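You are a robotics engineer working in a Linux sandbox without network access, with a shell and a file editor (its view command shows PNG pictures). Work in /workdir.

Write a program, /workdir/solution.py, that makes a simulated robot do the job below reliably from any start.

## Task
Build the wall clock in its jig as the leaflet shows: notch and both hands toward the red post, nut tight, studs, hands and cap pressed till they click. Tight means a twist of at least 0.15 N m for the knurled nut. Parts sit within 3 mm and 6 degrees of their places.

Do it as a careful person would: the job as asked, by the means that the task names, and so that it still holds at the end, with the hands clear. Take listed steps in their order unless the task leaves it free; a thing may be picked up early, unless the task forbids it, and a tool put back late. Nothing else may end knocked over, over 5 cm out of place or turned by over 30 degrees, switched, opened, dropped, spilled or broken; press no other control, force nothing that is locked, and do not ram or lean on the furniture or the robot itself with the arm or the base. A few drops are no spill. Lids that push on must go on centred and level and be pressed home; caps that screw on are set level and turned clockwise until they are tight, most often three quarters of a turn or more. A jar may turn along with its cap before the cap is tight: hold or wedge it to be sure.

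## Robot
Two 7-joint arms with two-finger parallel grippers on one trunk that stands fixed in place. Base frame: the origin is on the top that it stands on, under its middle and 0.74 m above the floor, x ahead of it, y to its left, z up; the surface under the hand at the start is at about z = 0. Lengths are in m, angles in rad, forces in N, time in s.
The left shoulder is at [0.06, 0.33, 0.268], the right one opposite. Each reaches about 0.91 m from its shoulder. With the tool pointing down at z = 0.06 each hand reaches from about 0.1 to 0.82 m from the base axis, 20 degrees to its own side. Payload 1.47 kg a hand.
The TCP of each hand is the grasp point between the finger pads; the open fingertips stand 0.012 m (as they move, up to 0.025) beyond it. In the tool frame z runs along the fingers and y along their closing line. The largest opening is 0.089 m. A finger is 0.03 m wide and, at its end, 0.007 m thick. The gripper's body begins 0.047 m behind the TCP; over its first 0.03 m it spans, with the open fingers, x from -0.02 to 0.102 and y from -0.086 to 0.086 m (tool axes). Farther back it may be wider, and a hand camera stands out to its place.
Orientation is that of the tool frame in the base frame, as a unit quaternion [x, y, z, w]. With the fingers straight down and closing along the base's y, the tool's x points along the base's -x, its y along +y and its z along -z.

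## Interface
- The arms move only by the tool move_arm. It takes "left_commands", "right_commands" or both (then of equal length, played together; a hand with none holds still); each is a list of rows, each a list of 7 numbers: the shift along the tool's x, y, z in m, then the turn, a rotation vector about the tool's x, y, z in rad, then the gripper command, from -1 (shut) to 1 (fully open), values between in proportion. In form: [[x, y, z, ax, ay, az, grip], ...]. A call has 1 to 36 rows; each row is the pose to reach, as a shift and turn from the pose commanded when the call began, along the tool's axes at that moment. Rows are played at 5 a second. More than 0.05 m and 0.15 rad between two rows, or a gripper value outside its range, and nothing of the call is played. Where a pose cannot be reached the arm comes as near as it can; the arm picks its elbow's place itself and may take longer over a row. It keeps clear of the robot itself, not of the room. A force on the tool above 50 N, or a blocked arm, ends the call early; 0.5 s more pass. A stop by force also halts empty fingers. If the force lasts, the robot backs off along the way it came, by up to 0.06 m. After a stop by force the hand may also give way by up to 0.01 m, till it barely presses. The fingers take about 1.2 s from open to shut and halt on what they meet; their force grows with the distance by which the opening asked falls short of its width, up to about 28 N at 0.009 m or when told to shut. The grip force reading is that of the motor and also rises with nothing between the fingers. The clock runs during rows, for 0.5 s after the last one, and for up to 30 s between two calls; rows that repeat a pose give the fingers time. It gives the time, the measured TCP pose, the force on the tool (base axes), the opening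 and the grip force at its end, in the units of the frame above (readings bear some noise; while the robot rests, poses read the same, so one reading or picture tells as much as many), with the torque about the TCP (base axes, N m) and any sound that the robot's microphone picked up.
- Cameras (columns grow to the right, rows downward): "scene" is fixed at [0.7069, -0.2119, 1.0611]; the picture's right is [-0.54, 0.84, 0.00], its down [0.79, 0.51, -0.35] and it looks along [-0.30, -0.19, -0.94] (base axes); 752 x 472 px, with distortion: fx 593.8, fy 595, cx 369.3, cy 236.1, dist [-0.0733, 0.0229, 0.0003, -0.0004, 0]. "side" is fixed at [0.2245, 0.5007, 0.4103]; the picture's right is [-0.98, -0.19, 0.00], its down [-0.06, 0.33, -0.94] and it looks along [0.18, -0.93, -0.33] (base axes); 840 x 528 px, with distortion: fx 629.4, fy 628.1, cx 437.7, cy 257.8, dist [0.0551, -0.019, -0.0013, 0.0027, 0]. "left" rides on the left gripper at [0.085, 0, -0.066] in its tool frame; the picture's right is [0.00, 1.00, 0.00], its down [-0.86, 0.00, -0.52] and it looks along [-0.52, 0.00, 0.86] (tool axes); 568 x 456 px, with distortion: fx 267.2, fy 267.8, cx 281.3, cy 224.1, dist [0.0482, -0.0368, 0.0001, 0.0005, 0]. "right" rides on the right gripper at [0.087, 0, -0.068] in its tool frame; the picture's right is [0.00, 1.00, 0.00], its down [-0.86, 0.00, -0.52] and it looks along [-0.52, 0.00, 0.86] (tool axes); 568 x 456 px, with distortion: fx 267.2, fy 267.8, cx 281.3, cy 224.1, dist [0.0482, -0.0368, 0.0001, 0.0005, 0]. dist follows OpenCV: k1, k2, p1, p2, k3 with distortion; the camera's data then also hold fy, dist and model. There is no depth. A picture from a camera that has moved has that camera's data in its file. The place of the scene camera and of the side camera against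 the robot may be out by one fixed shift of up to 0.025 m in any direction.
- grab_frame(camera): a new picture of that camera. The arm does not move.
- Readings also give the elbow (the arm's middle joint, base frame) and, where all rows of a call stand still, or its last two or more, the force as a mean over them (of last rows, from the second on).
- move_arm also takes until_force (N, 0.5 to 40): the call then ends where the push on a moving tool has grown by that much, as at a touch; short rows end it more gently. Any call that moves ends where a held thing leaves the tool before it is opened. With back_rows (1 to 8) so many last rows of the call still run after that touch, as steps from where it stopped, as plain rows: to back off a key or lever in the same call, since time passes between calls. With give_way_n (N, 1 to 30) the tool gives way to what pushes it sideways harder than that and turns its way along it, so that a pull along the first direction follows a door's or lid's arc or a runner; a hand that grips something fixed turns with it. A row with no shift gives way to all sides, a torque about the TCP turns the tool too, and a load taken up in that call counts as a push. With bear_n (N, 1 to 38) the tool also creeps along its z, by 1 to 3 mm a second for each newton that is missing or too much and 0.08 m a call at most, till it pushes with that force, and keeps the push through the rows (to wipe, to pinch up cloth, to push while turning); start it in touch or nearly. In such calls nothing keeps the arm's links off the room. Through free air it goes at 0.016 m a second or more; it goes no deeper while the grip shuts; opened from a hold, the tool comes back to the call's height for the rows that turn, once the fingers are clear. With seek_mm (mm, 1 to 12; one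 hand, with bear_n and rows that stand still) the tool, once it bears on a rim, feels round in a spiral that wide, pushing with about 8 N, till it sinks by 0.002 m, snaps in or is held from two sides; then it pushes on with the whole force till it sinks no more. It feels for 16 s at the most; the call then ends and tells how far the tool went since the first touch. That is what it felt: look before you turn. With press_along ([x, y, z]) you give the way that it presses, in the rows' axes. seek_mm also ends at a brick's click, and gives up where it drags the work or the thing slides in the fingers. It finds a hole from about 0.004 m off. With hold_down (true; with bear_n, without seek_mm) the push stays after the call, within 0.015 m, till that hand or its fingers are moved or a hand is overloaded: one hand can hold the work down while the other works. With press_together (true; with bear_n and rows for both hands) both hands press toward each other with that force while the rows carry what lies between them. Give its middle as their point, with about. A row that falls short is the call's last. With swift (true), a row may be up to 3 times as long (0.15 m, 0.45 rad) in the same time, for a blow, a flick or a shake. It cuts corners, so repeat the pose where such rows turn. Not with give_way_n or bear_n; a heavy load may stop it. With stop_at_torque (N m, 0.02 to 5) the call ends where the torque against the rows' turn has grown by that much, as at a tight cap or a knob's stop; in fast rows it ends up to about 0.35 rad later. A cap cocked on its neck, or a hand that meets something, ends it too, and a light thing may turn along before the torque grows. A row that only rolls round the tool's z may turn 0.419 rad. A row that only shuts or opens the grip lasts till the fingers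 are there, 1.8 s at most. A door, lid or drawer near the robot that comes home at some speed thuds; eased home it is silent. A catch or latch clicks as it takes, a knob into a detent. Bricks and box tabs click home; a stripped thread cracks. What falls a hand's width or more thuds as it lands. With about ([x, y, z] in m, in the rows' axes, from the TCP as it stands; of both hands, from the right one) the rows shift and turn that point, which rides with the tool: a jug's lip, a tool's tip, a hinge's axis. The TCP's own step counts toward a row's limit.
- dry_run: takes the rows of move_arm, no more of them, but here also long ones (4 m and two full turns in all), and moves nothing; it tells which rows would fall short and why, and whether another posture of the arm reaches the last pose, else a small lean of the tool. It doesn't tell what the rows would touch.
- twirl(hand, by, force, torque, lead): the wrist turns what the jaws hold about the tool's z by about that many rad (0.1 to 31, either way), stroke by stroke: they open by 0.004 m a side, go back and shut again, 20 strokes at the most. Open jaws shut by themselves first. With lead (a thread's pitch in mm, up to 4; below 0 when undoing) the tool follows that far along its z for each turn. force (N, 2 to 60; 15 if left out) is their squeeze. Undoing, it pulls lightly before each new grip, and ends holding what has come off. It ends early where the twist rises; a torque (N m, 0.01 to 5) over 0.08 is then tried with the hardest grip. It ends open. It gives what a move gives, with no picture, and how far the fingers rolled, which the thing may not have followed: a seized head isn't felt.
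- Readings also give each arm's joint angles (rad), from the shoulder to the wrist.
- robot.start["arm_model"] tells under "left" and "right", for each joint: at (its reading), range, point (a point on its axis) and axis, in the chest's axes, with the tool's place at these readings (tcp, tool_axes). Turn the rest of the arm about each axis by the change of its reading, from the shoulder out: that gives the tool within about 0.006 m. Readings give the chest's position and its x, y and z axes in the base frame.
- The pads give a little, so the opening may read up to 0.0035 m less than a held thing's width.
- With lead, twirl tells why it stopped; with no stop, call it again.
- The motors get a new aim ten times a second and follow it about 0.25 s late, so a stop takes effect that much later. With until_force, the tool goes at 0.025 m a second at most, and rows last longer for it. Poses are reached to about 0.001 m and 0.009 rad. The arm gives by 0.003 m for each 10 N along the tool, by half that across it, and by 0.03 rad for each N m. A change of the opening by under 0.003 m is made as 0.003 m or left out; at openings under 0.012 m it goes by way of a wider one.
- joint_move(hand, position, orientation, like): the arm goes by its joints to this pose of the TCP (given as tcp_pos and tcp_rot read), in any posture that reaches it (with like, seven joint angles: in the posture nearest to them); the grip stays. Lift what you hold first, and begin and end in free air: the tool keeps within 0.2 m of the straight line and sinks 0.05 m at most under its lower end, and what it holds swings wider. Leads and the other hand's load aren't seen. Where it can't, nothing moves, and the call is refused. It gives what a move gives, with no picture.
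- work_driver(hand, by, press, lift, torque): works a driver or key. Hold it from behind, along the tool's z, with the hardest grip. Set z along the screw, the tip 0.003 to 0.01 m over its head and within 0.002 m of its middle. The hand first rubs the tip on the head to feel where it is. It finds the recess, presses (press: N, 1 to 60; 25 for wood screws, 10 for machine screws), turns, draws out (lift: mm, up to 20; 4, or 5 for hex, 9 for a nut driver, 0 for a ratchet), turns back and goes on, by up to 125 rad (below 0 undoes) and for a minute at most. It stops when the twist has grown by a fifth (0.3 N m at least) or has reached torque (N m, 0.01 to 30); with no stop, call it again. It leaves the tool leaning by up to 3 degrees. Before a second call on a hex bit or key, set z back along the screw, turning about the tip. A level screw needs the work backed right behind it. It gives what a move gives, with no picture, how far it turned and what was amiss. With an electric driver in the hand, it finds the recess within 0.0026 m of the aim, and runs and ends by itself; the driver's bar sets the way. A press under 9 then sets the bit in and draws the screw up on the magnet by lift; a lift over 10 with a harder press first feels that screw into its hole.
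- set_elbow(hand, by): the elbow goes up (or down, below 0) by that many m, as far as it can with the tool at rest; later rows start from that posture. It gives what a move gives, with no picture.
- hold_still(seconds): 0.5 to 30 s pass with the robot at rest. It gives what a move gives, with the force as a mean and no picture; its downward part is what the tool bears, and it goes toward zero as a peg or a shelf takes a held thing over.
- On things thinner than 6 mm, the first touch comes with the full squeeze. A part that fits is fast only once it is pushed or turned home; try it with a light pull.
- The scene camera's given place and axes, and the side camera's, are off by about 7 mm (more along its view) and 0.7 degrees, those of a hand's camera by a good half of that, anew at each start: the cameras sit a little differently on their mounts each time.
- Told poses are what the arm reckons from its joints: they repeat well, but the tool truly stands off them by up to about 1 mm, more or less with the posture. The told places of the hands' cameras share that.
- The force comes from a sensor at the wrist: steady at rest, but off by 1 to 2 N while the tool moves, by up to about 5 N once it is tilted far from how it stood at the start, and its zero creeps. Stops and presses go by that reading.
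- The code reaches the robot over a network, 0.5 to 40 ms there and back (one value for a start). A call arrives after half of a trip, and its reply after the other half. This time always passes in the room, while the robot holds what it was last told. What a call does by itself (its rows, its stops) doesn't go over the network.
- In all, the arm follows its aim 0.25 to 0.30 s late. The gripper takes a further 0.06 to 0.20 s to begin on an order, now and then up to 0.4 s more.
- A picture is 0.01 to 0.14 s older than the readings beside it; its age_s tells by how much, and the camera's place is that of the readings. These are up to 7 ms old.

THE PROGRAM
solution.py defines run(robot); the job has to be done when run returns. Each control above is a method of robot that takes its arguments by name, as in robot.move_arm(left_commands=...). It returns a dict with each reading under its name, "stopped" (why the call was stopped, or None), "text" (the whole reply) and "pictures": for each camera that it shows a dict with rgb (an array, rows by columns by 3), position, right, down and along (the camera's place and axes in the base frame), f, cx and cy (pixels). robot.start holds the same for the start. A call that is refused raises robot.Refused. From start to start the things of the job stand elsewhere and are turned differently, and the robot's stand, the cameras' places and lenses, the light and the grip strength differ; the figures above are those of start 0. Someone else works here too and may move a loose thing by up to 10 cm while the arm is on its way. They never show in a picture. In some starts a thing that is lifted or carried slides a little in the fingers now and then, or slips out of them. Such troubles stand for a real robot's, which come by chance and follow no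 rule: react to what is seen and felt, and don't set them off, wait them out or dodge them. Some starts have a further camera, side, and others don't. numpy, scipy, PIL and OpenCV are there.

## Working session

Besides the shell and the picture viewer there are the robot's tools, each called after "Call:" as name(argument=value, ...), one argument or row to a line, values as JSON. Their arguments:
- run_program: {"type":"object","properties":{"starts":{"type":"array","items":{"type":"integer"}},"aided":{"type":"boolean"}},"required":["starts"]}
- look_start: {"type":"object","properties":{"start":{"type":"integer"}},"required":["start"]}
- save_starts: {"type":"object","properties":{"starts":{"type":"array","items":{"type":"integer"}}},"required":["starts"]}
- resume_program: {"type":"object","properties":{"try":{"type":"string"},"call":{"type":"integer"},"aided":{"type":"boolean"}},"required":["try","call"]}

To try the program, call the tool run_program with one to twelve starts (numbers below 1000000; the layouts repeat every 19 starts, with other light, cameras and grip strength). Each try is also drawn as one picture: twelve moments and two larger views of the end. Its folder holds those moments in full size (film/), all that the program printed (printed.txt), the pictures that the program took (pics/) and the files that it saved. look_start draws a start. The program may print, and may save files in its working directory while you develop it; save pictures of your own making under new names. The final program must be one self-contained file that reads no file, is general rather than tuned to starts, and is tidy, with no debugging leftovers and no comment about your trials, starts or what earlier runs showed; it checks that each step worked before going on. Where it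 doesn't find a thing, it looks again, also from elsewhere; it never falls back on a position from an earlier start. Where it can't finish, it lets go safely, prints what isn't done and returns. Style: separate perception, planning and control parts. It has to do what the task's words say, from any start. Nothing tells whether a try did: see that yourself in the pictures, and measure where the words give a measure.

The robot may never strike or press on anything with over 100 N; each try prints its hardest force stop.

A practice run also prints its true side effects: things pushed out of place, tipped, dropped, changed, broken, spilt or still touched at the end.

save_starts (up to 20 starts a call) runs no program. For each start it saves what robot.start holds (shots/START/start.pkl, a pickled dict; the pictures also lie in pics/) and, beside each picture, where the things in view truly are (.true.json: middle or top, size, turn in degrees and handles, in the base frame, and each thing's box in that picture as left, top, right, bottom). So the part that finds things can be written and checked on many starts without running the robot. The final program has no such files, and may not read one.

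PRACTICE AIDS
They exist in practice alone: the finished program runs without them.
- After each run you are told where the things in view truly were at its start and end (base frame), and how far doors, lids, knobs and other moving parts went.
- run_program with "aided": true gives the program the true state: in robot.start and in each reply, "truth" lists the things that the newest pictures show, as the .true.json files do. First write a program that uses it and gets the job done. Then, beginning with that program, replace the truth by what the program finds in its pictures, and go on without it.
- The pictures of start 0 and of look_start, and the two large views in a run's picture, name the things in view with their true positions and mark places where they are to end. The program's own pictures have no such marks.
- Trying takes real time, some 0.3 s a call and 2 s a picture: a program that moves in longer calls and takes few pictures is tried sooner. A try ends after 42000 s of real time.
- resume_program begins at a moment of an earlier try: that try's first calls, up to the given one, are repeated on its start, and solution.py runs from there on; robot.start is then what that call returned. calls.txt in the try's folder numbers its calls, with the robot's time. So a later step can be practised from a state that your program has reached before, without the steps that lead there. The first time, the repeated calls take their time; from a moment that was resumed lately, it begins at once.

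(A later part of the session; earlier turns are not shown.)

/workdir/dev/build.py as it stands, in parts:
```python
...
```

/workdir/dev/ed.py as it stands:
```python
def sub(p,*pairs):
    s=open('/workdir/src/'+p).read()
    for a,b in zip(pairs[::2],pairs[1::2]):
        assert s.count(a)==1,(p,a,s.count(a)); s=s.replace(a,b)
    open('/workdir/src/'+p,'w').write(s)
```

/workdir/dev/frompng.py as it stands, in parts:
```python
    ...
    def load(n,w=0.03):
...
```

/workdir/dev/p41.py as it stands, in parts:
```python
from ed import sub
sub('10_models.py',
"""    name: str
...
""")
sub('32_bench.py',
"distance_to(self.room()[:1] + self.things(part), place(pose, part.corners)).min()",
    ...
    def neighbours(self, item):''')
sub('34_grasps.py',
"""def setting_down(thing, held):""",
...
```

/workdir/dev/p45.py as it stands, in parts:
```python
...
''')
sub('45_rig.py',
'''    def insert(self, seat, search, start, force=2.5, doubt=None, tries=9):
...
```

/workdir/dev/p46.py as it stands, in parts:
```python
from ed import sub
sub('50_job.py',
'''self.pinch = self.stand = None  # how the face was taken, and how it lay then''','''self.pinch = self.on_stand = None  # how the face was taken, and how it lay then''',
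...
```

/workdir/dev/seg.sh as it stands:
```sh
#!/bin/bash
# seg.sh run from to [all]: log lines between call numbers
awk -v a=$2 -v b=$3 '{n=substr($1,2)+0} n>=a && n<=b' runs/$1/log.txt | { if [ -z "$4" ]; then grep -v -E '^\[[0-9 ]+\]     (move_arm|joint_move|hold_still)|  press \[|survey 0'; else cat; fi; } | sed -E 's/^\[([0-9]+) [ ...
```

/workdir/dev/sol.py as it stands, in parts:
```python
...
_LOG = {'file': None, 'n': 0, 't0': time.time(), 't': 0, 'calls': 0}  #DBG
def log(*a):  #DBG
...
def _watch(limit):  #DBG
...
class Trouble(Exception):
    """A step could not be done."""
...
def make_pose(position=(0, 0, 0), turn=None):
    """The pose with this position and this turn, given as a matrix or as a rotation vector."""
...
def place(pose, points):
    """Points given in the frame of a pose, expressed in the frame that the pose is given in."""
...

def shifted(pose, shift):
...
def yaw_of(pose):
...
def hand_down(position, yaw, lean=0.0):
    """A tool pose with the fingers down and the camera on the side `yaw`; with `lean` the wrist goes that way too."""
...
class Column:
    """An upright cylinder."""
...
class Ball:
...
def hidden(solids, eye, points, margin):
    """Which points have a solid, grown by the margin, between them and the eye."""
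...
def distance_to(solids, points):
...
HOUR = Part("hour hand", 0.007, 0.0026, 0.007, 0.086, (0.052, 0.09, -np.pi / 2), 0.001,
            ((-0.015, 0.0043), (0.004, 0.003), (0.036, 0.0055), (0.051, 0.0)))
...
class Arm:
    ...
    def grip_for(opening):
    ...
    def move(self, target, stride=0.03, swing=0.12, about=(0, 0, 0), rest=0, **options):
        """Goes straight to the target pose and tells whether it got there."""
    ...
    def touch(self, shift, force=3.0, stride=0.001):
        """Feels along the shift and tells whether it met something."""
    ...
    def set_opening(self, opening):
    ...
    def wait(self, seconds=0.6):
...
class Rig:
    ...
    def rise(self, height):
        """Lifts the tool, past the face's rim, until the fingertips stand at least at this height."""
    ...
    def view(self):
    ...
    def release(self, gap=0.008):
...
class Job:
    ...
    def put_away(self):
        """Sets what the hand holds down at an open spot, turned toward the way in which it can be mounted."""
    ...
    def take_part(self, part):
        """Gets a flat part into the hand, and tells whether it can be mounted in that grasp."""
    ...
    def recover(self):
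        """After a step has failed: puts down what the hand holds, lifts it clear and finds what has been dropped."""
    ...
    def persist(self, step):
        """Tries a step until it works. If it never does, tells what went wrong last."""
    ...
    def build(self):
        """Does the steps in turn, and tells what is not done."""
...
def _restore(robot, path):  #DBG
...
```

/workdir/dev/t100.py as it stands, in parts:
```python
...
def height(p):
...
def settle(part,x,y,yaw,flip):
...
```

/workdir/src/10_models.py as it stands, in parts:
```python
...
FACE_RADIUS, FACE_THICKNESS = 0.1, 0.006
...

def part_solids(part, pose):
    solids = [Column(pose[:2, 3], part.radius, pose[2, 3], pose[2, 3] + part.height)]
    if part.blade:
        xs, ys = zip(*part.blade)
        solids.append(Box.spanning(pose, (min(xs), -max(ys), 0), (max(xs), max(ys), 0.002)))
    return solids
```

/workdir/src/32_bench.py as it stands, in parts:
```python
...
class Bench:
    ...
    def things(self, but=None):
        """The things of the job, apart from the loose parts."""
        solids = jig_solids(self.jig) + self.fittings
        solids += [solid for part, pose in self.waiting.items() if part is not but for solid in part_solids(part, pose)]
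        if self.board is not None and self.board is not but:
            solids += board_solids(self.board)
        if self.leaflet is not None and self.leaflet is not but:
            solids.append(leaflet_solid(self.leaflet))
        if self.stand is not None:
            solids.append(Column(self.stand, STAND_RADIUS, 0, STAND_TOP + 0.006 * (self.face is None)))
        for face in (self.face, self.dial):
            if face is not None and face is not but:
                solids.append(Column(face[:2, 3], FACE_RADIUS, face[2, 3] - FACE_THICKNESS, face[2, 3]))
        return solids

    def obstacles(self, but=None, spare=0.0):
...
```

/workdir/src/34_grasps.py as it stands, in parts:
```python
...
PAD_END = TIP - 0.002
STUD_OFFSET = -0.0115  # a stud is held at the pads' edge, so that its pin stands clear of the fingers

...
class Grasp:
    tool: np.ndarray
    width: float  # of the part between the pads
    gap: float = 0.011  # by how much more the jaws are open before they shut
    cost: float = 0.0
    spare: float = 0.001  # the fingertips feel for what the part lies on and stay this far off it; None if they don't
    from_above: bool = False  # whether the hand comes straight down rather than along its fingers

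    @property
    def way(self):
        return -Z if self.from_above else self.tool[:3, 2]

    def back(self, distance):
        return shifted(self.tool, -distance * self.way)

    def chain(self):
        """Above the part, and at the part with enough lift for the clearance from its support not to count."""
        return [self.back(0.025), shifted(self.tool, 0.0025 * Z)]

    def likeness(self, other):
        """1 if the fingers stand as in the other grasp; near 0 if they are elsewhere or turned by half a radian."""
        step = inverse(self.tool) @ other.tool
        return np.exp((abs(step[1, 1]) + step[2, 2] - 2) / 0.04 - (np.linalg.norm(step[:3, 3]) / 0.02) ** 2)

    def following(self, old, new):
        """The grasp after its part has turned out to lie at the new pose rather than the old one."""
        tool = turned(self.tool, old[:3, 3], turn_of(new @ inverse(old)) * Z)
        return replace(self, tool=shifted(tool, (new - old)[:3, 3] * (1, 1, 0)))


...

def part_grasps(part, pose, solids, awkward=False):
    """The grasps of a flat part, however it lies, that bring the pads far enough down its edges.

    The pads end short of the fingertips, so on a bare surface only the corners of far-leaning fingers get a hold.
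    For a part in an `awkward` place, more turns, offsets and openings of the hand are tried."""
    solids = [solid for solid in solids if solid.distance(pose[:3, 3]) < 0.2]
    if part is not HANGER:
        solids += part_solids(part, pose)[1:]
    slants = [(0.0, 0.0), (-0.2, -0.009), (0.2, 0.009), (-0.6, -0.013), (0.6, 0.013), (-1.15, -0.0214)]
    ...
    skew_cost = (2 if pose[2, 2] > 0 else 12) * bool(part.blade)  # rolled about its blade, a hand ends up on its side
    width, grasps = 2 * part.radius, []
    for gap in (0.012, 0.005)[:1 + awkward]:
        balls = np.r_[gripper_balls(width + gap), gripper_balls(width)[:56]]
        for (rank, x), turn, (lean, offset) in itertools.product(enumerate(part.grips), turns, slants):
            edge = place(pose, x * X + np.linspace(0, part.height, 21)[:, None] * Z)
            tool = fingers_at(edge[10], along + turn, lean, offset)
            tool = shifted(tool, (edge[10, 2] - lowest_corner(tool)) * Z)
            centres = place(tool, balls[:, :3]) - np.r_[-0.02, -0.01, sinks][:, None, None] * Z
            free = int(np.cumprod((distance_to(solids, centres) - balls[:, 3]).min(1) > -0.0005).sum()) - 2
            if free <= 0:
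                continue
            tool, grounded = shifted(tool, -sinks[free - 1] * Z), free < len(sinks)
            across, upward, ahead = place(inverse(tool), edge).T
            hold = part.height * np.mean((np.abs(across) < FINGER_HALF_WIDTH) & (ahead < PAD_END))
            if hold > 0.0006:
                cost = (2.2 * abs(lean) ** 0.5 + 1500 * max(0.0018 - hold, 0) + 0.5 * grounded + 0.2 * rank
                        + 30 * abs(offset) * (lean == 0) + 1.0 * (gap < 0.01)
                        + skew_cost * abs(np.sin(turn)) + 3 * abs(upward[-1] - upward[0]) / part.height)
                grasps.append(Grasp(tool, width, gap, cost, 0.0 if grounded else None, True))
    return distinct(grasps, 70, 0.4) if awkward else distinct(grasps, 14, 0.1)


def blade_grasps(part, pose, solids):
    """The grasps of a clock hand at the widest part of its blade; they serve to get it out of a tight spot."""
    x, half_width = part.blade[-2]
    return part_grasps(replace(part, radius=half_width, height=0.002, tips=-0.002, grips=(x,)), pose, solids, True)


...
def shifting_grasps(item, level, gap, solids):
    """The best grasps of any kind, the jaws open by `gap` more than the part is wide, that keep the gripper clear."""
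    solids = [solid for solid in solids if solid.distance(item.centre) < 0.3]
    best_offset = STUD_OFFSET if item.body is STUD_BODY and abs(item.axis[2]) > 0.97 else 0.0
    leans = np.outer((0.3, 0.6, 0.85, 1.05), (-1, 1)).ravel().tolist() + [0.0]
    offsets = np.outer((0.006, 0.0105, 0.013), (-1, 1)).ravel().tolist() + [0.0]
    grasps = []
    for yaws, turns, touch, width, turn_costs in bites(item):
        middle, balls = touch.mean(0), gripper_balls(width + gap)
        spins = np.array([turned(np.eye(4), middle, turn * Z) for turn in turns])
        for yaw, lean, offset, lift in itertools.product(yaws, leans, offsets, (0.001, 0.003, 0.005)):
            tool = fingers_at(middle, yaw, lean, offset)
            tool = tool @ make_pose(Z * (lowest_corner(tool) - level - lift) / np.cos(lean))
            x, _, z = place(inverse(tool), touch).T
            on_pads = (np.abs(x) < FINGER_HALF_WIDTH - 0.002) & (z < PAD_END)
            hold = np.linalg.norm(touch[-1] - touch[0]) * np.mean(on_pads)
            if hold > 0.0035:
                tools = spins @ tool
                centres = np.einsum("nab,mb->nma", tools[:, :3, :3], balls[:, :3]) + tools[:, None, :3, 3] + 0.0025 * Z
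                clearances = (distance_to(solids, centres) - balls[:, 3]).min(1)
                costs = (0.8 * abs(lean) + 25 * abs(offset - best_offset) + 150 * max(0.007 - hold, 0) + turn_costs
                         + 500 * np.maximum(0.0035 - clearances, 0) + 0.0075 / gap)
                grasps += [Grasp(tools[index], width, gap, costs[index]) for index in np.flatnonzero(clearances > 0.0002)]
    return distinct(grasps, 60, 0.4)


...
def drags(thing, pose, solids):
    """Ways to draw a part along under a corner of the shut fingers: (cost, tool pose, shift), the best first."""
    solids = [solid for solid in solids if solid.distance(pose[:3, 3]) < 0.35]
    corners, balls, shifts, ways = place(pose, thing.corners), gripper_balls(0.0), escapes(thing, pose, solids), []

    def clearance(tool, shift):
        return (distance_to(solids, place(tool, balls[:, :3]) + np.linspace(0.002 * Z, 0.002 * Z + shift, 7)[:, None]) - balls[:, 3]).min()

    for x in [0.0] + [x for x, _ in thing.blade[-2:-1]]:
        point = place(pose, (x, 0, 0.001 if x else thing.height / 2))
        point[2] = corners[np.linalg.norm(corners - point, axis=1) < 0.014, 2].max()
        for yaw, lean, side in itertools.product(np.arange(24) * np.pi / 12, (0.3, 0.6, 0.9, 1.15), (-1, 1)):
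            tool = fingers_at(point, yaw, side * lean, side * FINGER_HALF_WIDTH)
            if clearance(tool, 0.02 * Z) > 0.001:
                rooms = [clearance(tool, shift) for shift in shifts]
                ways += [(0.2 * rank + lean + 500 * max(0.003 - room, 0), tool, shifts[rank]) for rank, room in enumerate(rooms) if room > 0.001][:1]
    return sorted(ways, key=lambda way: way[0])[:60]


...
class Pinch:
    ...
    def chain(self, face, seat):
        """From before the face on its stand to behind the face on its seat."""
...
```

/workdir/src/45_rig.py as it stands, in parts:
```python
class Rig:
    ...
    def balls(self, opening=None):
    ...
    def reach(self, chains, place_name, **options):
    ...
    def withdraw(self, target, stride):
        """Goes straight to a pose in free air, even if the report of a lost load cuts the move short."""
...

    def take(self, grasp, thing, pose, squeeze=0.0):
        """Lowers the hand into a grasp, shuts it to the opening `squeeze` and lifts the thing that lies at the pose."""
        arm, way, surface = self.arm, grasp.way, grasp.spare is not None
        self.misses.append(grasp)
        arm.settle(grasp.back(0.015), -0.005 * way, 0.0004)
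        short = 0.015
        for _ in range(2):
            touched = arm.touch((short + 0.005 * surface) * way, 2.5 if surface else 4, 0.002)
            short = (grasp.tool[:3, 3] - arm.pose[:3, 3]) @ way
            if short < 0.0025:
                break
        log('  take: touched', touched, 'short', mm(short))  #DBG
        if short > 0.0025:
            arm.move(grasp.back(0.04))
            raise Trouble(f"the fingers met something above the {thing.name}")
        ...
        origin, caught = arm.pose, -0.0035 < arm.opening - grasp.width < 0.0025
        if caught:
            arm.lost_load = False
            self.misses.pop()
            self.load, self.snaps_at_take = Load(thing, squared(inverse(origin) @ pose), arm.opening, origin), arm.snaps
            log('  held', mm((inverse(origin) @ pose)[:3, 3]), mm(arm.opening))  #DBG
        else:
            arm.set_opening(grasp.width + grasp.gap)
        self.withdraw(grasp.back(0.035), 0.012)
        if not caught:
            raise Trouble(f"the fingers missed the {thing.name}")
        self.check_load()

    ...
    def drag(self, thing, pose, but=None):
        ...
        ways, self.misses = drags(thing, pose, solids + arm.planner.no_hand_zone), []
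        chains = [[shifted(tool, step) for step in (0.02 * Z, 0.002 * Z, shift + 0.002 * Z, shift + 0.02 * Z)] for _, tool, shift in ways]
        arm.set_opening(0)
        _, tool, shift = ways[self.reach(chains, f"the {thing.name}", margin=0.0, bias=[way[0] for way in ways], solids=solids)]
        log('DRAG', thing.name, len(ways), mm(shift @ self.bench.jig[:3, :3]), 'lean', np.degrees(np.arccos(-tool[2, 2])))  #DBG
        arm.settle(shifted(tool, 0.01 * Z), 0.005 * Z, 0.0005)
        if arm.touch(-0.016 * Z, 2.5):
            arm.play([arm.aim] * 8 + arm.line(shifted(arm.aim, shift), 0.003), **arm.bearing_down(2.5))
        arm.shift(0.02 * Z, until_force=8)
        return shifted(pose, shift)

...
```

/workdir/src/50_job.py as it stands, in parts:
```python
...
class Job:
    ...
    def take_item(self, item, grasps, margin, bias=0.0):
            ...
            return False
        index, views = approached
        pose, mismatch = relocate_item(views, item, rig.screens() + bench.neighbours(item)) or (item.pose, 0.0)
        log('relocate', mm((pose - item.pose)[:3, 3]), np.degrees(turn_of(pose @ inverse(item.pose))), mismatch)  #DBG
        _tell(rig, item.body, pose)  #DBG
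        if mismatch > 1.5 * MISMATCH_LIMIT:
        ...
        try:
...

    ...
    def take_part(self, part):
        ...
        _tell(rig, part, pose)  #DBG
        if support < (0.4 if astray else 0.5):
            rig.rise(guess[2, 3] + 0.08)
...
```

```bash
cd /workdir/dev && cat > p47.py <<'E'
from ed import sub
sub('34_grasps.py',
'''STUD_OFFSET = -0.0115''', '''LOW_HEADROOM = 0.007
STUD_OFFSET = -0.0115''',
'''    from_above: bool = False  # whether the hand comes straight down rather than along its fingers
''', '''    headroom: float = 0.0  # the hand comes straight down from this height; up to there it comes along its fingers
''',
'''-Z if self.from_above else''', '''-Z if self.headroom else''',
'''        return shifted(self.tool, -distance * self.way)
''', '''        rise = min(distance, self.headroom)
        return shifted(self.tool, rise * Z - (distance - rise) * self.tool[:3, 2])
''',
'''def part_grasps(part, pose, solids, awkward=False):''',
'''def clearances(tool, balls, solids, shifts):
    """The least gap between the spheres of a tool and the solids, after each of the shifts."""
    return (distance_to(solids, place(tool, balls[:, :3]) + shifts[:, None]) - balls[:, 3]).min(1)


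def headroom_of(tool, balls, solids):
    """From how high the hand can come straight down to a pose; 0 if it can't get there from any height."""
    steps = np.array([0.008, 0.018, 0.032, 0.05])[:, None]
    for headroom, way in ((np.inf, -Z), (LOW_HEADROOM, tool[:3, 2])):
        if clearances(tool, balls, solids, LOW_HEADROOM * Z - steps * way).min() > -0.0005:
            return headroom
    return 0.0


def part_grasps(part, pose, solids, awkward=False):''',
'''            centres = place(tool, balls[:, :3]) - np.r_[-0.02, -0.01, sinks][:, None, None] * Z
            free = int(np.cumprod((distance_to(solids, centres) - balls[:, 3]).min(1) > -0.0005).sum()) - 2
''', '''            free = np.cumprod(clearances(tool, balls, solids, np.outer([LOW_HEADROOM, *-sinks], Z)) > -0.0005).sum() - 1
''',
'''            if hold > 0.0006:
''', '''            headroom = hold > 0.0006 and headroom_of(tool, balls, solids)
            if headroom:
''',
'''+ 1.0 * (gap < 0.01)
''', '''+ 1.0 * (gap < 0.01) + 1.5 * np.isfinite(headroom)
''',
'''0.0 if grounded else None, True))''', '''0.0 if grounded else None, headroom))''',
'''    """The grasps of a clock hand at the widest part of its blade; they serve to get it out of a tight spot."""
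    x, half_width = part.blade[-2]
    return part_grasps(replace(part, radius=half_width, height=0.002, tips=-0.002, grips=(x,)), pose, solids, True)
''', '''    """The grasps of a clock hand at its blade or its tail; they serve to get it out of a tight spot."""
    hub = Ball(place(pose, part.height / 2 * Z), 0.006)
    stubs = [replace(part, radius=np.interp(x, *zip(*part.blade)), height=0.002, tips=-0.002, grips=(x,))
             for x in (part.blade[-2][0], 0.022, -0.012)]
    return [grasp for stub in stubs for grasp in part_grasps(stub, pose, solids + [hub], True)[:30]]
''',
'''                clearances = (distance_to(solids, centres) - balls[:, 3]).min(1)
''', '''                rooms = (distance_to(solids, centres) - balls[:, 3]).min(1)
''',
'''np.maximum(0.0035 - clearances, 0)''', '''np.maximum(0.0035 - rooms, 0)''',
'''np.flatnonzero(clearances > 0.0002)''', '''np.flatnonzero(rooms > 0.0002)''',
'''    """Ways to draw a part along under a corner of the shut fingers: (cost, tool pose, shift), the best first."""''',
'''    """Ways to draw a part along under a corner of the shut fingers, each as its start and its end; the best first."""''',
'''
    def clearance(tool, shift):
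        return (distance_to(solids, place(tool, balls[:, :3]) + np.linspace(0.002 * Z, 0.002 * Z + shift, 7)[:, None]) - balls[:, 3]).min()

    for x in [0.0] + [x for x, _ in thing.blade[-2:-1]]:''', '''    for x in [0.0] + ([-0.011, 0.022, thing.blade[-2][0]] if thing.blade else []):''',
'''            if clearance(tool, 0.02 * Z) > 0.001:
                rooms = [clearance(tool, shift) for shift in shifts]
                ways += [(0.2 * rank + lean + 500 * max(0.003 - room, 0), tool, shifts[rank]) for rank, room in enumerate(rooms) if room > 0.001][:1]
    return sorted(ways, key=lambda way: way[0])[:60]
''', '''            headroom = headroom_of(tool, balls, solids)
            for rank, shift in enumerate(shifts if headroom else []):
                room = clearances(tool, balls, solids, np.linspace(0.002 * Z, 0.002 * Z + shift, 7)).min()
                end = Grasp(shifted(tool, shift), 0.0, headroom=room > 0.001 and headroom_of(shifted(tool, shift), balls, solids))
                if end.headroom:
                    cost = 0.2 * rank + lean + 500 * max(0.003 - room, 0)
                    ways.append((Grasp(tool, 0.0, 0.0, cost, headroom=headroom), end))
                    break
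    return sorted(ways, key=lambda way: way[0].cost)[:60]
''')
sub('45_rig.py',
'''        chains = [[shifted(tool, step) for step in (0.02 * Z, 0.002 * Z, shift + 0.002 * Z, shift + 0.02 * Z)] for _, tool, shift in ways]
        arm.set_opening(0)
        _, tool, shift = ways[self.reach(chains, f"the {thing.name}", margin=0.0, bias=[way[0] for way in ways], solids=solids)]
''', '''        chains, costs = [start.chain() + end.chain()[::-1] for start, end in ways], [start.cost for start, _ in ways]
        arm.set_opening(0)
        start, end = ways[self.reach(chains, f"the {thing.name}", margin=0.0, bias=costs, solids=solids)]
        shift = (end.tool - start.tool)[:3, 3]
''',
'''np.degrees(np.arccos(-tool[2, 2])))  #DBG
        arm.settle(shifted(tool, 0.01 * Z), 0.005 * Z, 0.0005)
        if arm.touch(-0.016 * Z, 2.5):''', '''np.degrees(np.arccos(-start.tool[2, 2])), start.headroom)  #DBG
        if arm.touch(-(self.poise(start) + 0.006) * Z, 2.5):''',
'''        arm.shift(0.02 * Z, until_force=8)
        return shifted''', '''        arm.move(end.back(0.025), until_force=8)
        return shifted''',
'''    def take(self, grasp, thing, pose, squeeze=0.0):''', '''    def poise(self, grasp):
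        """Brings the hand exactly onto the last straight stretch before a grasp, and tells how long that is."""
        short = min(0.015, grasp.headroom or np.inf)
        self.arm.settle(grasp.back(short), (grasp.back(short + 0.005) - grasp.back(short))[:3, 3], 0.0004)
        return short

    def take(self, grasp, thing, pose, squeeze=0.0):''',
'''        arm.settle(grasp.back(0.015), -0.005 * way, 0.0004)
        short = 0.015
''', '''        short = self.poise(grasp)
''',
'''        self.withdraw(grasp.back(0.035), 0.012)
''', '''        if grasp.headroom == LOW_HEADROOM:
            self.withdraw(grasp.back(LOW_HEADROOM), 0.012)
        self.withdraw(grasp.back(0.035), 0.012)
''')
E
python3 p47.py && cd .. && python3 dev/build.py lib && sed -i 's/^    chains=\[w.chain.*/    chains=[s.chain()+e.chain()[::-1] for s,e in ways]/' dev/t100.py && export OMP_NUM_THREADS=1 OPENBLAS_NUM_THREADS=1; (timeout 550 python3 dev/t100.py 067_start272 40 > /tmp/c1.txt 2>&1 &  timeout 550 python3 dev/t100.py 067_start275 40 > /tmp/c2.txt 2>&1; wait); cat /tmp/c1.txt; head -1 /tmp/c2.txt; tail -1 /tmp/c2.txt; python3 dev/t99.py | grep -v "^ \["
```

```text
board in jig [ -15. -230.    0.] 0.3212942017627668
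Traceback (most recent call last):
  File "/workdir/dev/t100.py", line 43, in <module>
    ways=drags(part,P,S+job.arm.planner.no_hand_zone)
  File "/workdir/dev/sol.py", line 1919, in drags
    point[2] = corners[np.linalg.norm(corners - point, axis=1) < 0.014, 2].max()
               ~~~~~~~~~~~~~~~~~~~~~~~~~~~~~~~~~~~~~~~~~~~~~~~~~~~~~~~~~~~~~~~^^
ValueError: zero-size array to reduction operation maximum which has no identity
board in jig [   0. -259.    0.] 0.01567695475916991
ValueError: zero-size array to reduction operation maximum which has no identity
board in jig [ -15.1 -230.1    0. ] 0.3212942017627668
base tip [[  37.1 -115.6   18.1]
hub 1
   7.55 lean 66 zdir [-0.4  0.8 -0.4] 0.012 [0.8] [np.float64(2.8), np.float64(2.1)]
blade 4
   4.52 lean 52 zdir [-0.5  0.6 -0.6] 0.012 [0.1] [np.float64(6.4), np.float64(2.3)]
   7.55 lean 52 zdir [-0.3  0.7 -0.6] 0.012 [0.1] [np.float64(9.2), np.float64(2.3)]
   9.25 lean 66 zdir [-0.4  0.8 -0.4] 0.005 [0.3] [np.float64(7.2), np.float64(1.8)]
   12.9 lean 66 zdir [-0.9  0.3 -0.4] 0.005 [0.2] [np.float64(-0.3), np.float64(1.9)]
escapes [[ 57.9 -15.6   0. ]Traceback (most recent call last):
  File "/workdir/dev/t99.py", line 24, in <module>
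    print('drags',len(drags(HOUR,pose,S)))
                      ~~~~~^^^^^^^^^^^^^
  File "/workdir/dev/sol.py", line 1919, in drags
    point[2] = corners[np.linalg.norm(corners - point, axis=1) < 0.014, 2].max()
               ~~~~~~~~~~~~~~~~~~~~~~~~~~~~~~~~~~~~~~~~~~~~~~~~~~~~~~~~~~~~~~~^^
    return umr_maximum(a, axis, None, out, keepdims, initial, where)
ValueError: zero-size array to reduction operation maximum which has no identity
```

```bash
cd /workdir/dev && python3 - <<'E'
from ed import sub
sub('34_grasps.py','''< 0.014, 2].max()''','''< 0.014, 2].max(initial=point[2])''')
E
cd .. && python3 dev/build.py lib && export OMP_NUM_THREADS=1 OPENBLAS_NUM_THREADS=1; (timeout 550 python3 dev/t100.py 067_start272 40 > /tmp/c1.txt 2>&1 &  timeout 550 python3 dev/t100.py 067_start275 40 > /tmp/c2.txt 2>&1; wait); cat /tmp/c1.txt; head -1 /tmp/c2.txt; tail -1 /tmp/c2.txt; python3 dev/t99.py | grep -v "^ \["
```

```text
board in jig [ -15. -230.    0.] 0.3212942017627668
1 [ 26. -53.  19.] -128 1 14 [0, 0, 0, 0, 7, 4] 
2 [  -3. -102.   20.] 118 1 11 [6, 6, 1, 0, 29, 22] 
3 [ 15. -85.   8.] -170 1 6 [0, 0, 0, 0, 22, 22] 
4 [  27. -109.   22.] 104 1 11 [15, 15, 4, 4, 60, 58] 
5 [ -3. -89.   6.] -132 0 23 [6, 4, 5, 0, 47, 41] 
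6 [ -21. -115.   20.] 90 0 11 [29, 23, 3, 2, 60, 58] 
7 [ -3. -92.   8.] 173 1 6 [0, 0, 0, 0, 26, 24] 
8 [ 50. -79.  13.] -80 1 6 [3, 3, 3, 3, 60, 59] 
9 [  70. -124.   18.] 10 1 7 [13, 12, 3, 3, 60, 60] 
10 [  36. -112.   23.] 122 1 25 [9, 9, 9, 6, 60, 60] 
11 [ 26. -66.  17.] -127 1 1 [0, 0, 2, 0, 12, 8] 
12 [  68. -108.   13.] -151 0 21 [18, 18, 5, 4, 60, 59] 
13 [ -16. -131.   22.] 52 0 2 [46, 41, 2, 0, 60, 58] 
14 [ 47. -70.  10.] 167 0 0 [0, 0, 0, 0, 7, 7] 
15 [-22. -96.  15.] 142 1 13 [2, 2, 0, 0, 25, 18] 
16 [  29. -131.   24.] 62 0 20 [29, 24, 1, 1, 60, 60] 
17 [-14. -63.  17.] -104 1 1 [0, 0, 7, 2, 15, 12] 
18 [  -0. -110.   14.] 69 0 5 [16, 12, 1, 1, 60, 58] 
19 [-17. -97.   8.] -178 1 6 [0, 0, 0, 0, 8, 8] 
20 [   3. -123.   20.] 48 0 32 [39, 33, 1, 0, 60, 60] 
21 [ -1. -80.   6.] 55 0 22 [3, 2, 0, 0, 7, 4] 
22 [  1. -79.  15.] -109 1 11 [3, 2, 9, 3, 40, 37] 
23 [  -9. -103.   21.] -154 1 26 [3, 1, 1, 0, 60, 54] 
24 [  -1. -103.   14.] 59 0 5 [12, 8, 0, 0, 33, 30] 
25 [ 18. -90.  15.] 122 1 12 [6, 6, 0, 0, 24, 24] 
26 [ -4. -87.   9.] -48 1 22 [0, 0, 4, 4, 50, 45] 
27 [ -36. -104.   14.] -78 0 22 [13, 8, 7, 7, 60, 57] 
28 [  2. -86.   0.] 170 0 0 [3, 3, 0, 0, 21, 21] 
29 [ 71. -77.  10.] 0 1 10 [0, 0, 1, 1, 60, 60] 
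30 [-37. -83.  12.] -103 0 6 [6, 3, 2, 1, 60, 56] 
31 [ 19. -63.  11.] -74 0 4 [0, 0, 6, 6, 22, 21] 
32 [ 62. -82.  11.] -126 0 6 [8, 8, 3, 1, 60, 58] 
33 [  10. -110.   23.] 125 1 25 [5, 5, 6, 2, 60, 60] 
34 [-30. -66.  17.] -112 1 1 [0, 0, 6, 0, 25, 20] 
35 [-24. -61.  10.] -40 0 0 [0, 0, 1, 1, 7, 7] 
36 [ 84. -89.   8.] 70 1 11 [7, 7, 1, 1, 60, 60] 
37 [ 34. -95.   7.] -43 0 33 [4, 4, 3, 3, 60, 60] 
38 [  13. -123.   24.] -2 1 13 [7, 7, 9, 6, 60, 58] 
39 [-17. -71.  16.] -21 1 29 [0, 0, 0, 0, 9, 7] 
40 [-13. -61.  18.] -174 1 6 [0, 0, 0, 0, 0, 0] NONE
hub 0.65 grasp 0.775 any 0.975 time each 6.777280741930008
board in jig [   0. -259.    0.] 0.01567695475916991
hub 0.65 grasp 0.925 any 1.0 time each 6.7513796269893644
board in jig [ -15.1 -230.1    0. ] 0.3212942017627668
base tip [[  37.1 -115.6   18.1]
hub 1
   7.55 lean 66 zdir [-0.4  0.8 -0.4] 0.012 [0.8] [np.float64(2.8), np.float64(2.1)]
blade 4
   4.52 lean 52 zdir [-0.5  0.6 -0.6] 0.012 [0.1] [np.float64(6.4), np.float64(2.3)]
   7.55 lean 52 zdir [-0.3  0.7 -0.6] 0.012 [0.1] [np.float64(9.2), np.float64(2.3)]
   9.25 lean 66 zdir [-0.4  0.8 -0.4] 0.005 [0.3] [np.float64(7.2), np.float64(1.8)]
   12.9 lean 66 zdir [-0.9  0.3 -0.4] 0.005 [0.2] [np.float64(-0.3), np.float64(1.9)]
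escapes [[ 57.9 -15.6   0. ]
drags 41
jig tip [[  37.1 -115.8   14.9]
hub 2
   7.74 lean 66 zdir [-0.4  0.8 -0.4] 0.012 [0.8] [np.float64(2.8), np.float64(2.1)]
   10.58 lean 66 zdir [-0.2  0.9 -0.4] 0.012 [1.5] [np.float64(4.1), np.float64(3.6)]
blade 0
escapes [[ 57.9 -15.6   0. ]
drags 45
```

```bash
cd /workdir && grep -n "def fit_outline" -B42 -A45 src/20_perception.py | cut -d- -f2- | cut -c1-200; grep -n "def locate_part" -A26 src/2*.py | cut -c1-220; sed -n 55,92p src/47_scout.py
```

```text
        merit = np.sqrt(middle) * ((middle >= left) & (middle > right)) * np.exp(-0.5 * (offsets[1:-1] / reach) ** 2)
        rows, best = np.arange(len(pixels)), np.argmax(merit, 1)
        left, middle, right = left[rows, best], middle[rows, best], right[rows, best]
        fine = np.clip((right - left) / np.maximum(2 * middle - left - right, 1e-6) / 2, -0.5, 0.5)
        self.found = pixels + (offsets[1:-1][best] + 0.5 * fine)[:, None] * self.normals
        self.weights = np.clip((middle - 3) / 14, 0, 1) * (merit[rows, best] > 0)

    def errors(self, pose, camera=None):
        return ((self.view.project(place(pose, self.points), camera) - self.found) * self.normals).sum(1)

    def support(self, pose, camera=None, within=0.8):
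        """The share of the edge points that the picture bears out."""
        if not len(self.points):
            return 0.0
        return float(np.mean((np.abs(self.errors(pose, camera)) < within) & (self.weights > 0.2)))


def refine(edge_sets, model, spreads, reaches=(4, 2.5, 1.5), shifts=None):
    """Finds the parameters for which `model` (parameters, index of the view -> pose, camera pose) fits the edges.

    `spreads` tells how far each parameter is likely to be from 0."""
    spreads = np.array(spreads, float)
    values = np.zeros(len(spreads))
    for stage, reach in enumerate(reaches):
        for index, edges in enumerate(edge_sets):
            pose, camera = model(values * spreads, index)
            edges.search(pose, reach, camera, shifts[index] if shifts and not stage else 0.0)
        weights = np.concatenate([edges.weights for edges in edge_sets])

        def errors(trial):
            return np.concatenate([edges.errors(*model(trial * spreads, index)) for index, edges in enumerate(edge_sets)])

        for iteration in range(5):
            error = errors(values)
            if iteration in (0, 2):
                slope = np.stack([errors(values + 1e-3 * step) - error for step in np.eye(len(values))], 1) / 1e-3
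            tolerance = 0.3 * reach if stage or iteration or not shifts else 1e3
            trust = 2.0 * weights / (1 + (error / tolerance) ** 2)
            values -= np.linalg.solve(slope.T @ (slope * trust[:, None]) + np.eye(len(values)), slope.T @ (trust * error) + values)
    return values * spreads


231:def fit_outline(views, outline, guess, solids=(), spreads=(0.004, 0.004, 0.001, 0.001, 0.001, 0.05), reach=0,
                image_of=None, reaches=(4, 2.5, 1.5), margin=0.002):
    """The pose near the guess at which an outline fits the views, and the share of its edges that was found."""
    edge_sets = [Edges(view, outline, guess, solids, image_of and image_of(view), margin) for view in views]
    edge_sets = [edges for edges in edge_sets if len(edges.points) >= 8]
    if not edge_sets:
        return guess, 0.0
    shifts = [edges.best_shift(guess, reach)[0] for edges in edge_sets] if reach else None
    change = refine(edge_sets, lambda p, index: (guess @ make_pose(p[:3], p[3:]), None), spreads, reaches, shifts)
    pose = guess @ make_pose(change[:3], change[3:])
    _LOG['edges'] = (edge_sets, pose)  #DBG
    return pose, float(np.average([edges.support(pose) for edges in edge_sets], weights=[len(e.points) for e in edge_sets]))


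def jig_outline():
    outline = Outline(0.004).rectangle(PLATE_LOW, PLATE_HIGH, PLATE_HIGH[2])
    for half in (HOUSING_HALF, POCKET_HALF):
        outline.rectangle((-half, -half), (half, half), HOUSING_TOP)
    for post in POSTS:
        outline.circle(post, POST_RADIUS, POST_TOP).column(post, POST_RADIUS, 0.02, POST_TOP - 0.002)
    return outline.column(RED_POST, RED_POST_RADIUS, 0.015, RED_POST_TOP - 0.002)


def board_outline():
    outline = Outline(0.004).rectangle(np.negative(BOARD_HALF), BOARD_HALF, BOARD_TOP)
    for hole in BOARD_HOLES:
        outline.circle(hole, 0.0028, BOARD_TOP)
    for (x, y), half in RIDGES:
        for side, end in itertools.product((-1, 1), repeat=2):
            outline.line((x + end * 0.011, y + side * half, RIDGE_TOP), (x + end * 0.018, y + side * half, RIDGE_TOP))
    return outline


def disc_outline():
    return Outline(0.004).circle((0, 0), FACE_RADIUS, 0)


def face_outline():
    """The edges of the clock face; its frame lies in its top, with x toward the notch."""
    outline = Outline(0.004).circle((0, 0), FACE_RADIUS, 0, 0.07, 2 * np.pi - 0.07)
    outline.spacing = 0.0015
    for hole in STUD_HOLES:
        outline.circle(hole, 0.0056, 0).circle(hole, 0.0031, 0)
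    corners = [(FACE_RADIUS, NOTCH_HALF_WIDTH, 0), (NOTCH_ROOT, NOTCH_HALF_WIDTH, 0),
               (NOTCH_ROOT, -NOTCH_HALF_WIDTH, 0), (FACE_RADIUS, -NOTCH_HALF_WIDTH, 0)]
    for start, end in zip(corners, corners[1:]):
src/24_search.py:240:def locate_part(views, guess, solids, part):
src/24_search.py-241-    """The pose of a flat part that may lean, or lie end for end or overturned, and the share of its edges found."""
src/24_search.py-242-    spreads = (0.004, 0.004, 0.005, 0.05 if part in (HOUR, MINUTE) else 0.15, 0.15, 0.1 if part.blade else 1e-6)
src/24_search.py-243-    if part in (HOUR, MINUTE):
src/24_search.py-244-        guesses = [guess, guess @ make_pose(part.height * Z, np.pi * X)]
src/24_search.py-245-    else:
src/24_search.py-246-        leans = [turned(make_pose(0.004 * Z), part.middle, 0.35 * heading(yaw)) for yaw in np.arange(6) * np.pi / 3]
src/24_search.py-247-        guesses = [guess] + [guess @ lean for lean in leans]
src/24_search.py-248-    if part is HANGER:
src/24_search.py-249-        guesses += [trial @ flat_pose(2 * part.middle[0], 0, np.pi) for trial in guesses]
src/24_search.py-250-    fits = [best_fit(views, part_outline(part, trial[2, 2] < 0), [trial], spreads, solids) for trial in guesses]
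src/24_search.py-251-    in_sight = [np.mean([view.sees(place(pose, part.corners), solids) for view in views]) for pose, _ in fits]
src/24_search.py-252-    fits = [(pose, support * min(share / 0.65, 1)) for (pose, support), share in zip(fits, in_sight)]
src/24_search.py-253-    log('fits', np.round([fit[1] for fit in fits], 2))  #DBG
src/24_search.py-254-    return max(fits, key=lambda fit: fit[1])
src/24_search.py-255-
src/24_search.py-256-
src/24_search.py-257-def locate_standing(views, guess, part):
src/24_search.py-258-    """The pose of a flat part that stands on its rim, and how well its shape then covers the patches of its colour."""
src/24_search.py-259-    middle, masks = place(guess, part.middle), []
src/24_search.py-260-    for view in views:
src/24_search.py-261-        nearby = cv2.circle(np.zeros(view.image.shape[:2]), view.project(middle).astype(int).tolist(), 90, 1, -1)
src/24_search.py-262-        masks.append(nearby * part_cue(part, view.image, np.ones(nearby.shape, bool), 0.001))
src/24_search.py-263-
src/24_search.py-264-    def overlap(pose):
src/24_search.py-265-        shapes = np.zeros(np.shape(masks), np.uint8)
src/24_search.py-266-        for (view, shape), corners in itertools.product(zip(views, shapes), np.split(part.corners, [24])[:1 + bool(part.blade)]):
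        covers = [covered(example.moved_to(pose)) for pose in poses]
        seen = sum(covered(view) * 1 for view in views) + np.zeros(len(spots))
        for _ in range(10):
            gains = np.array([np.mean(cover * np.select([seen == 0, seen == 1], [1.0, 0.4])) for cover in covers])
            if gains.max(initial=0) < 0.02:
                break
            picks = np.argsort(-gains)[:8]
            index = rig.go([[poses[pick]] for pick in picks], 0.015, -4 * gains[picks] / gains.max(), roam=len(views) < 2)
            if index is not None:
                views.append(rig.view())
                seen += covers[picks[index]]
                log('survey', gains[picks[index]], np.mean(seen == 0), np.mean(seen == 1))  #DBG
            for pick in sorted(picks if index is None else picks[[index]], reverse=True):
                del poses[pick], covers[pick]
        return views

    def take_stock(self, views):
        """Finds the leaflet, the parts board, the face and the loose parts."""
        bench = self.bench
        for sweep in range(3):
            views = self.survey(views if sweep == 0 else (), sweep=sweep)
            if sweep == 0 and not self.adopt_calibration(*calibrate(views, bench.jig, (4, 0))):
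                views = [view.remounted(self.rig.mount) for view in views]
            if bench.leaflet is None:
                leaflet, support = find_leaflet(views, bench.jig, jig_solids(bench.jig))
                log('leaflet', mm(place(inverse(bench.jig), leaflet[:3, 3])), support)  #DBG
                bench.leaflet = leaflet if support > 0.3 else None
            if bench.board is None:
                self.enter_board(views)
            if bench.face is None:
                self.enter_face(views)
            if bench.board is not None and bench.face is not None:
                self.enter_items(views, bench.surface(0.002))
                if not self.missing or sweep > 0:
                    return
        raise Trouble("the parts board or the clock face was not found")

    def enter_board(self, views, low=Bench.AREA_LOW, high=Bench.AREA_HIGH):
```

```bash
cd /workdir/dev && cat > p48.py <<'E'
from ed import sub
sub('10_models.py','''def part_solids(part, pose):''','''def face_solid(face):
    return Column(face[:2, 3], FACE_RADIUS, face[2, 3] - FACE_THICKNESS, face[2, 3])


def part_solids(part, pose):''')
sub('32_bench.py','''        for face in (self.face, self.dial):
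            if face is not None and face is not but:
                solids.append(Column(face[:2, 3], FACE_RADIUS, face[2, 3] - FACE_THICKNESS, face[2, 3]))
        return solids
''','''        return solids + [face_solid(face) for face in (self.face, self.dial) if face is not None and face is not but]

    def face_hides(self, point, view):
        return hidden([face_solid(self.face if self.dial is None else self.dial)], view.eye, point[None], 0.003)[0]
''')
sub('50_job.py','''        index, views = approached
        spreads = (0.003, 0.003, 0.001, 1e-6, 1e-6, 0.04 if part.blade else 1e-6)
''','''        index, views = approached
        views = [view for view in views if not bench.face_hides(guess[:3, 3], view)]
        spreads = (0.003, 0.003, 0.001, 1e-6, 1e-6, 0.04 if part.blade else 1e-6)
''','''        if support < (0.4 if astray else 0.5):''','''        if views and support < (0.4 if astray else 0.5):''')
E
python3 p48.py; cd ..; sed -n '772,777p;948,953p' runs/067_start272/calls.txt | cut -c1-200; W=200 bash dev/seg.sh 067_start272 768 777 all; W=200 bash dev/seg.sh 067_start272 946 951 all
```

```text
772 1231.0 s grab_frame
773 1232.8 s joint_move
774 1233.9 s hold_still
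775 1233.9 s grab_frame
776 1235.0 s hold_still
777 1235.1 s grab_frame
948 1463.1 s hold_still
949 1463.1 s grab_frame
950 1464.7 s joint_move
951 1465.7 s hold_still
952 1465.7 s grab_frame
953 1467.6 s joint_move
768 move_arm p [426. 339.1 83. ] F [-0.3 0.2 0.7] w 13.9 
769 move_arm p [426.7 339.7 95.8] F [-0.5 0.2 0.6] w 13.9 
770 joint_move p [426.6 339.7 153.6] F [-0.2 0.1 0.5] w 11.5 
771 joint_move p [426.7 339.8 153.5] OFF [ -36.23 -139.49 -0.42] 1.044 F [-0.3 -0.2 0.9] w 0.0 stopped (left hand): the held thing left the tool
771 POSTURE differs 0.778 [-0.059 -0.244 0.033 2.525 0.009 0.857 1.285]
772 hold_still {'seconds': 1.5} p [426.7 339.8 153.4] F [-0.2 -0.2 0.6] w 0.0 
772 RAISED the hour hand slipped out of the fingers
772 TROUBLE the hour hand slipped out of the fingers 
772 DROPPED hour hand at [ 36.49 -139.68 127.33]
773 hold_still {'seconds': 2} p [426.7 339.8 153.4] F [-0.4 0.2 0.5] w 0.0 
774 move_arm p [426.7 339.7 153.4] F [-0.4 -0.2 0.4] w 30.0 
775 joint_move p [414. 317.5 198.6] F [-0.5 -0.2 0.1] w 30.0 
776 hold_still {'seconds': 0.5} p [413.9 317.7 198.3] F [-0.7 -0.1 0.4] w 30.0 
946 joint_move p [438.8 383.6 144.6] F [-0.4 -0.5 0.4] w 30.0 
947 hold_still {'seconds': 0.5} p [438.9 383.5 144.4] F [-0.4 -0.6 0.2] w 30.0 
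948 match [0.48]
948 fits [0.74 0.77]
948 stray hour hand [ 3.58 -77.26 13.39] [-0.037 -0.097 -0.994] 0.770 -0.24
949 move_arm p [438.9 383.5 144.5] F [-0.2 -0.6 0.2] w 0.0 
949 NO WAY 0 0
949 RAISED the arm found no way to the hour hand
949 TROUBLE the arm found no way to the hour hand 
950 move_arm p [439. 383.5 157.6] F [-0.6 -0.3 0.5] w 0.0 
950 DROPPED hour hand at [ 3.58 -77.26 13.62]
951 hold_still {'seconds': 2} p [439. 383.5 157.5] F [-0.5 -0.4 0.1] w 0.0 
```

```bash
cd /workdir && cat > dev/e40.py <<'E'
RESUME='/workdir/runs/067_start272/state_13.pk'
def run(robot):
    _watch(3000)
    try:
        job=_restore(robot,RESUME); rig,arm,b=job.rig,job.arm,job.bench
        arm.wait(.5); arm.aim=arm.pose; arm.grip=arm.grip_for(.03); _LOG['calls']=775
        del b.waiting[HOUR]; rig.dropped=(HOUR,place(b.jig,(.004,-.08,.02))); job.due=HOUR
        job.recover()
        _LOG['to']=13
        for s in job.build(): log('NOT DONE',s)
    except BaseException: log(traceback.format_exc()); print('EXC')
E
python3 dev/build.py dev/e40.py
```

```text
(no output)
```

Call:
resume_program(
  try="067_start272",
  call=774,
  aided=true,
)

```text
start 272: the program ran to its end; ended at 1395 s after 128 calls; force stops 0; side effects: clock mark on the floor; picture: runs/068_start272/film.png
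truly, at the start (base frame, m): steel hanger middle [0.263, 0.256, 0.023], turned 135.0 degrees; rubber washer middle [0.392, 0.386, 0.024], turned -135.0 degrees; poured clock face middle [0.692, 0.645, 0.043], turned -164.0 degrees; brass washer middle [0.355, 0.349, 0.023], turned -135.0 degrees; knurled nut middle [0.38, 0.611, 0.005], turned -144.0 degrees; hour stud middle [0.5, 0.283, 0.006], turned 110.0 degrees; hour stud middle [0.156, 0.504, 0.006], turned 134.0 degrees; hour stud middle [0.24, 0.451, 0.006], turned -35.0 degrees; hour stud middle [0.352, 0.043, 0.006], turned 66.0 degrees; short hour hand middle [0.414, 0.327, 0.026], turned 135.0 degrees; long minute hand middle [0.33, 0.242, 0.026], turned 135.0 degrees; white cap middle [0.173, 0.462, 0.006], turned 51.0 degrees; clock movement middle [0.498, 0.463, 0.075], turned -135.0 degrees; parts board middle [0.325, 0.311, 0.011], turned -135.0 degrees; drying stand middle [0.692, 0.645, 0.02], turned -164.0 degrees; leaflet middle [0.728, 0.239, 0.133], turned -131.0 degrees
truly, at the end (base frame, m): steel hanger middle [0.513, 0.449, 0.062], turned -135.0 degrees; poured clock face middle [0.499, 0.463, 0.068], turned -135.0 degrees; brass washer middle [0.499, 0.463, 0.072], turned -156.0 degrees; knurled nut middle [0.498, 0.463, 0.078], turned 180.0 degrees; hour stud middle [0.442, 0.52, 0.074], turned -76.0 degrees; hour stud middle [0.156, 0.504, 0.006], turned 134.0 degrees; hour stud middle [-0.208, 1.135, -0.734], turned -121.0 degrees; hour stud middle [0.555, 0.407, 0.074], turned -90.0 degrees; short hour hand middle [0.51, 0.452, 0.089], turned -134.0 degrees; long minute hand middle [0.33, 0.242, 0.026], turned 135.0 degrees; white cap middle [0.173, 0.462, 0.006], turned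 51.0 degrees; clock movement middle [0.498, 0.463, 0.075], turned -135.0 degrees; parts board middle [0.325, 0.311, 0.011], turned -135.0 degrees; leaflet middle [0.728, 0.239, 0.133], turned -131.0 degrees; drying stand middle [0.692, 0.645, 0.02], turned -164.0 degrees
```

```bash
cd /workdir && cat dev/e38.py; ls -d runs/*_start{215,234,253}; grep -a "STEP 13\|STEP 9\|^\[[0-9 ]*\] board" runs/059_start253/log.txt runs/056_start234/log.txt; W=250 bash dev/seg.sh 067_start272 400 409 all
```

```text
RESUME='/workdir/runs/059_start254/state_14.pk'
def run(robot):
    _watch(5000)
    try:
        job=_restore(robot,RESUME); rig,arm,b=job.rig,job.arm,job.bench; part=MINUTE
        arm.wait(.5); arm.aim=arm.pose; arm.grip=arm.grip_for(.03); _LOG['calls']=955
        del b.waiting[MINUTE]; job.due=MINUTE
        job.scout.look_for(MINUTE,place(b.jig,(.033,-.058,.11)))
        log('TRIAL take', job.take_part(MINUTE)); job.put_away()
        for lean,x,force in ((.9,.05,2),(.6,.0,2),(.3,.05,4),(1.15,.05,1.5)):
            pose=b.waiting.pop(part); p=place(pose,(x,0,.002 if x else .007))
            arm.set_opening(0)
            tools=[fingers_at(p,yaw,-lean,-FINGER_HALF_WIDTH) for yaw in ALL_ROUND]
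            i=rig.reach([[shifted(t,.04*Z),shifted(t,.005*Z)] for t in tools],'x',margin=0); t=tools[i]
            arm.move(shifted(t,.01*Z)); arm.touch(-.014*Z,force)
            d=.04*unit(pose[:3,0]*(1,1,0))*(1 if x else -1)
            arm.move(shifted(arm.aim,d),stride=.003,bear_n=force,press_along=[*map(float,-arm.aim[2,:3])])
            rig.rise(.08); log('TRIAL',lean,x,force,'expected',mm(place(inverse(b.jig),pose[:3,3]+d)))
            job.scout.look_for(part,p)
    except BaseException: log(traceback.format_exc()); print('EXC')
runs/055_start215
runs/059_start253
runs/059_start253/log.txt:[52 76 74] board [ -14.87 -230.41    0.  ] 0.3983919052113324 0.715056664867782
runs/059_start253/log.txt:[264 539 794] STEP 9 hour stud 1
runs/059_start253/log.txt:[616 1039 1764] STEP 13 the hour hand
400 hold_still {'seconds': 0.5} p [251.4 443.2 85.4] F [ 0.2 -0.2 0. ] w 11.5 
402 refused Refused: it found no way there; nothing moved
403 joint_move p [406.5 566.9 152.7] F [ 0.5 -0.7 -1. ] w 11.5 
404 refused Refused: it found no way there; nothing moved
405 joint_move p [434.9 637.1 196.3] F [ 0.7 -0.5 -1.5] w 11.5 
406 joint_move p [429.7 705.2 225.1] F [ 1.1 -0.6 -1.4] w 11.5 
407 refused Refused: it found no way there; nothing moved
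408 joint_move p [406.6 745.3 224.5] OFF [ 51.32 -11.54 -45.34] 0.208 F [-4.7 3.2 -2. ] w 0.0 heard: thud | stopped (left hand): the held thing left the tool
409 hold_still {'seconds': 1.5} p [412.8 741.3 225.5] OFF [ 7.29 -0.85 -1.24] 0.021 F [ 0.2 -0.7 -2. ] w 0.0 
409 RAISED the stud slipped out of the fingers
409 TROUBLE the stud slipped out of the fingers 
409 DROPPED stud at [-276.64 145.18 211.09]ls: cannot access 'runs/*_start234': No such file or directory
grep: runs/056_start234/log.txt: No such file or directory
```

```bash
cd /workdir && awk '$2+0>530 && $2+0<543' runs/059_start253/calls.txt; W=200 bash dev/seg.sh 059_start253 261 266 all; cat > dev/e40.py <<'E'
RESUME='/workdir/runs/059_start253/state_09.pk'
def stage(job,part,x,y,z,rng):
    rig,arm,b=job.rig,job.arm,job.bench
    tools=[]
    for lean in (-.7,-.9,-1.1):
        for d in rng.uniform(-.7,.7,8):
            t=hand_down(np.zeros(3),yaw_of(b.jig)+np.pi/2+d,lean)
            tools.append(shifted(t,place(b.jig,(x,y,z))-(t@rig.load.held)[:3,3]))
    t=tools[rig.reach([[t@make_pose(-.05*Z),t] for t in tools],'stage',margin=.001)]
    arm.move(t); rig.release(.012); arm.wait(1); arm.move(t@make_pose(-.06*Z))
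    rig.dropped=(part,place(b.jig,(x,y-.03,.1)))
def run(robot):
    _watch(9000)
    try:
        job=_restore(robot,RESUME); rig,arm,b=job.rig,job.arm,job.bench; part=HOUR
        arm.wait(.5); arm.aim=arm.pose; arm.set_opening(.03); rig.rise(.14); _LOG['calls']=264; job.due=part
        rng=np.random.default_rng(0)
        def get():
            if not job.take_part(part):
                job.put_away(); raise Trouble('turned first')
        log('TRIAL first',job.persist(get))
        for x,y,z in ((0,-.085,.035),(.02,-.075,.033),(-.01,-.092,.035),(.03,-.085,.04)):
            stage(job,part,x,y,z,rng); log('TRIAL staged',x,y)
            job.recover()
            r=job.persist(get); log('TRIAL result',r)
            if r: break
    except BaseException: log(traceback.format_exc()); print('EXC')
E
python3 dev/build.py dev/e40.py
```

```text
252 530.5 s hold_still
253 530.5 s grab_frame
254 532.5 s joint_move
255 533.6 s hold_still
256 533.6 s grab_frame
257 534.9 s joint_move
258 536.0 s hold_still
259 536.0 s grab_frame
260 538.0 s joint_move
261 539.0 s hold_still
262 539.1 s grab_frame
263 541.5 s joint_move
264 542.9 s joint_move
262 joint_move p [464.7 465.6 211.4] F [0.6 0.1 0.3] w 34.4 
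263 hold_still {'seconds': 0.5} p [464.9 465.6 211.4] F [0.7 0.2 0.3] w 34.4 
264 dial [ 0.48 0.49 72.38] [ 0.022 0.010 -0.458] 0.891
264 STEP 9 hour stud 1
265 joint_move p [460.6 244.2 147.6] F [0.7 0. 0. ] w 34.4 
266 joint_move p [339.6 68.2 86.4] F [ 0.6 -0.4 0.1] w 34.4 
```

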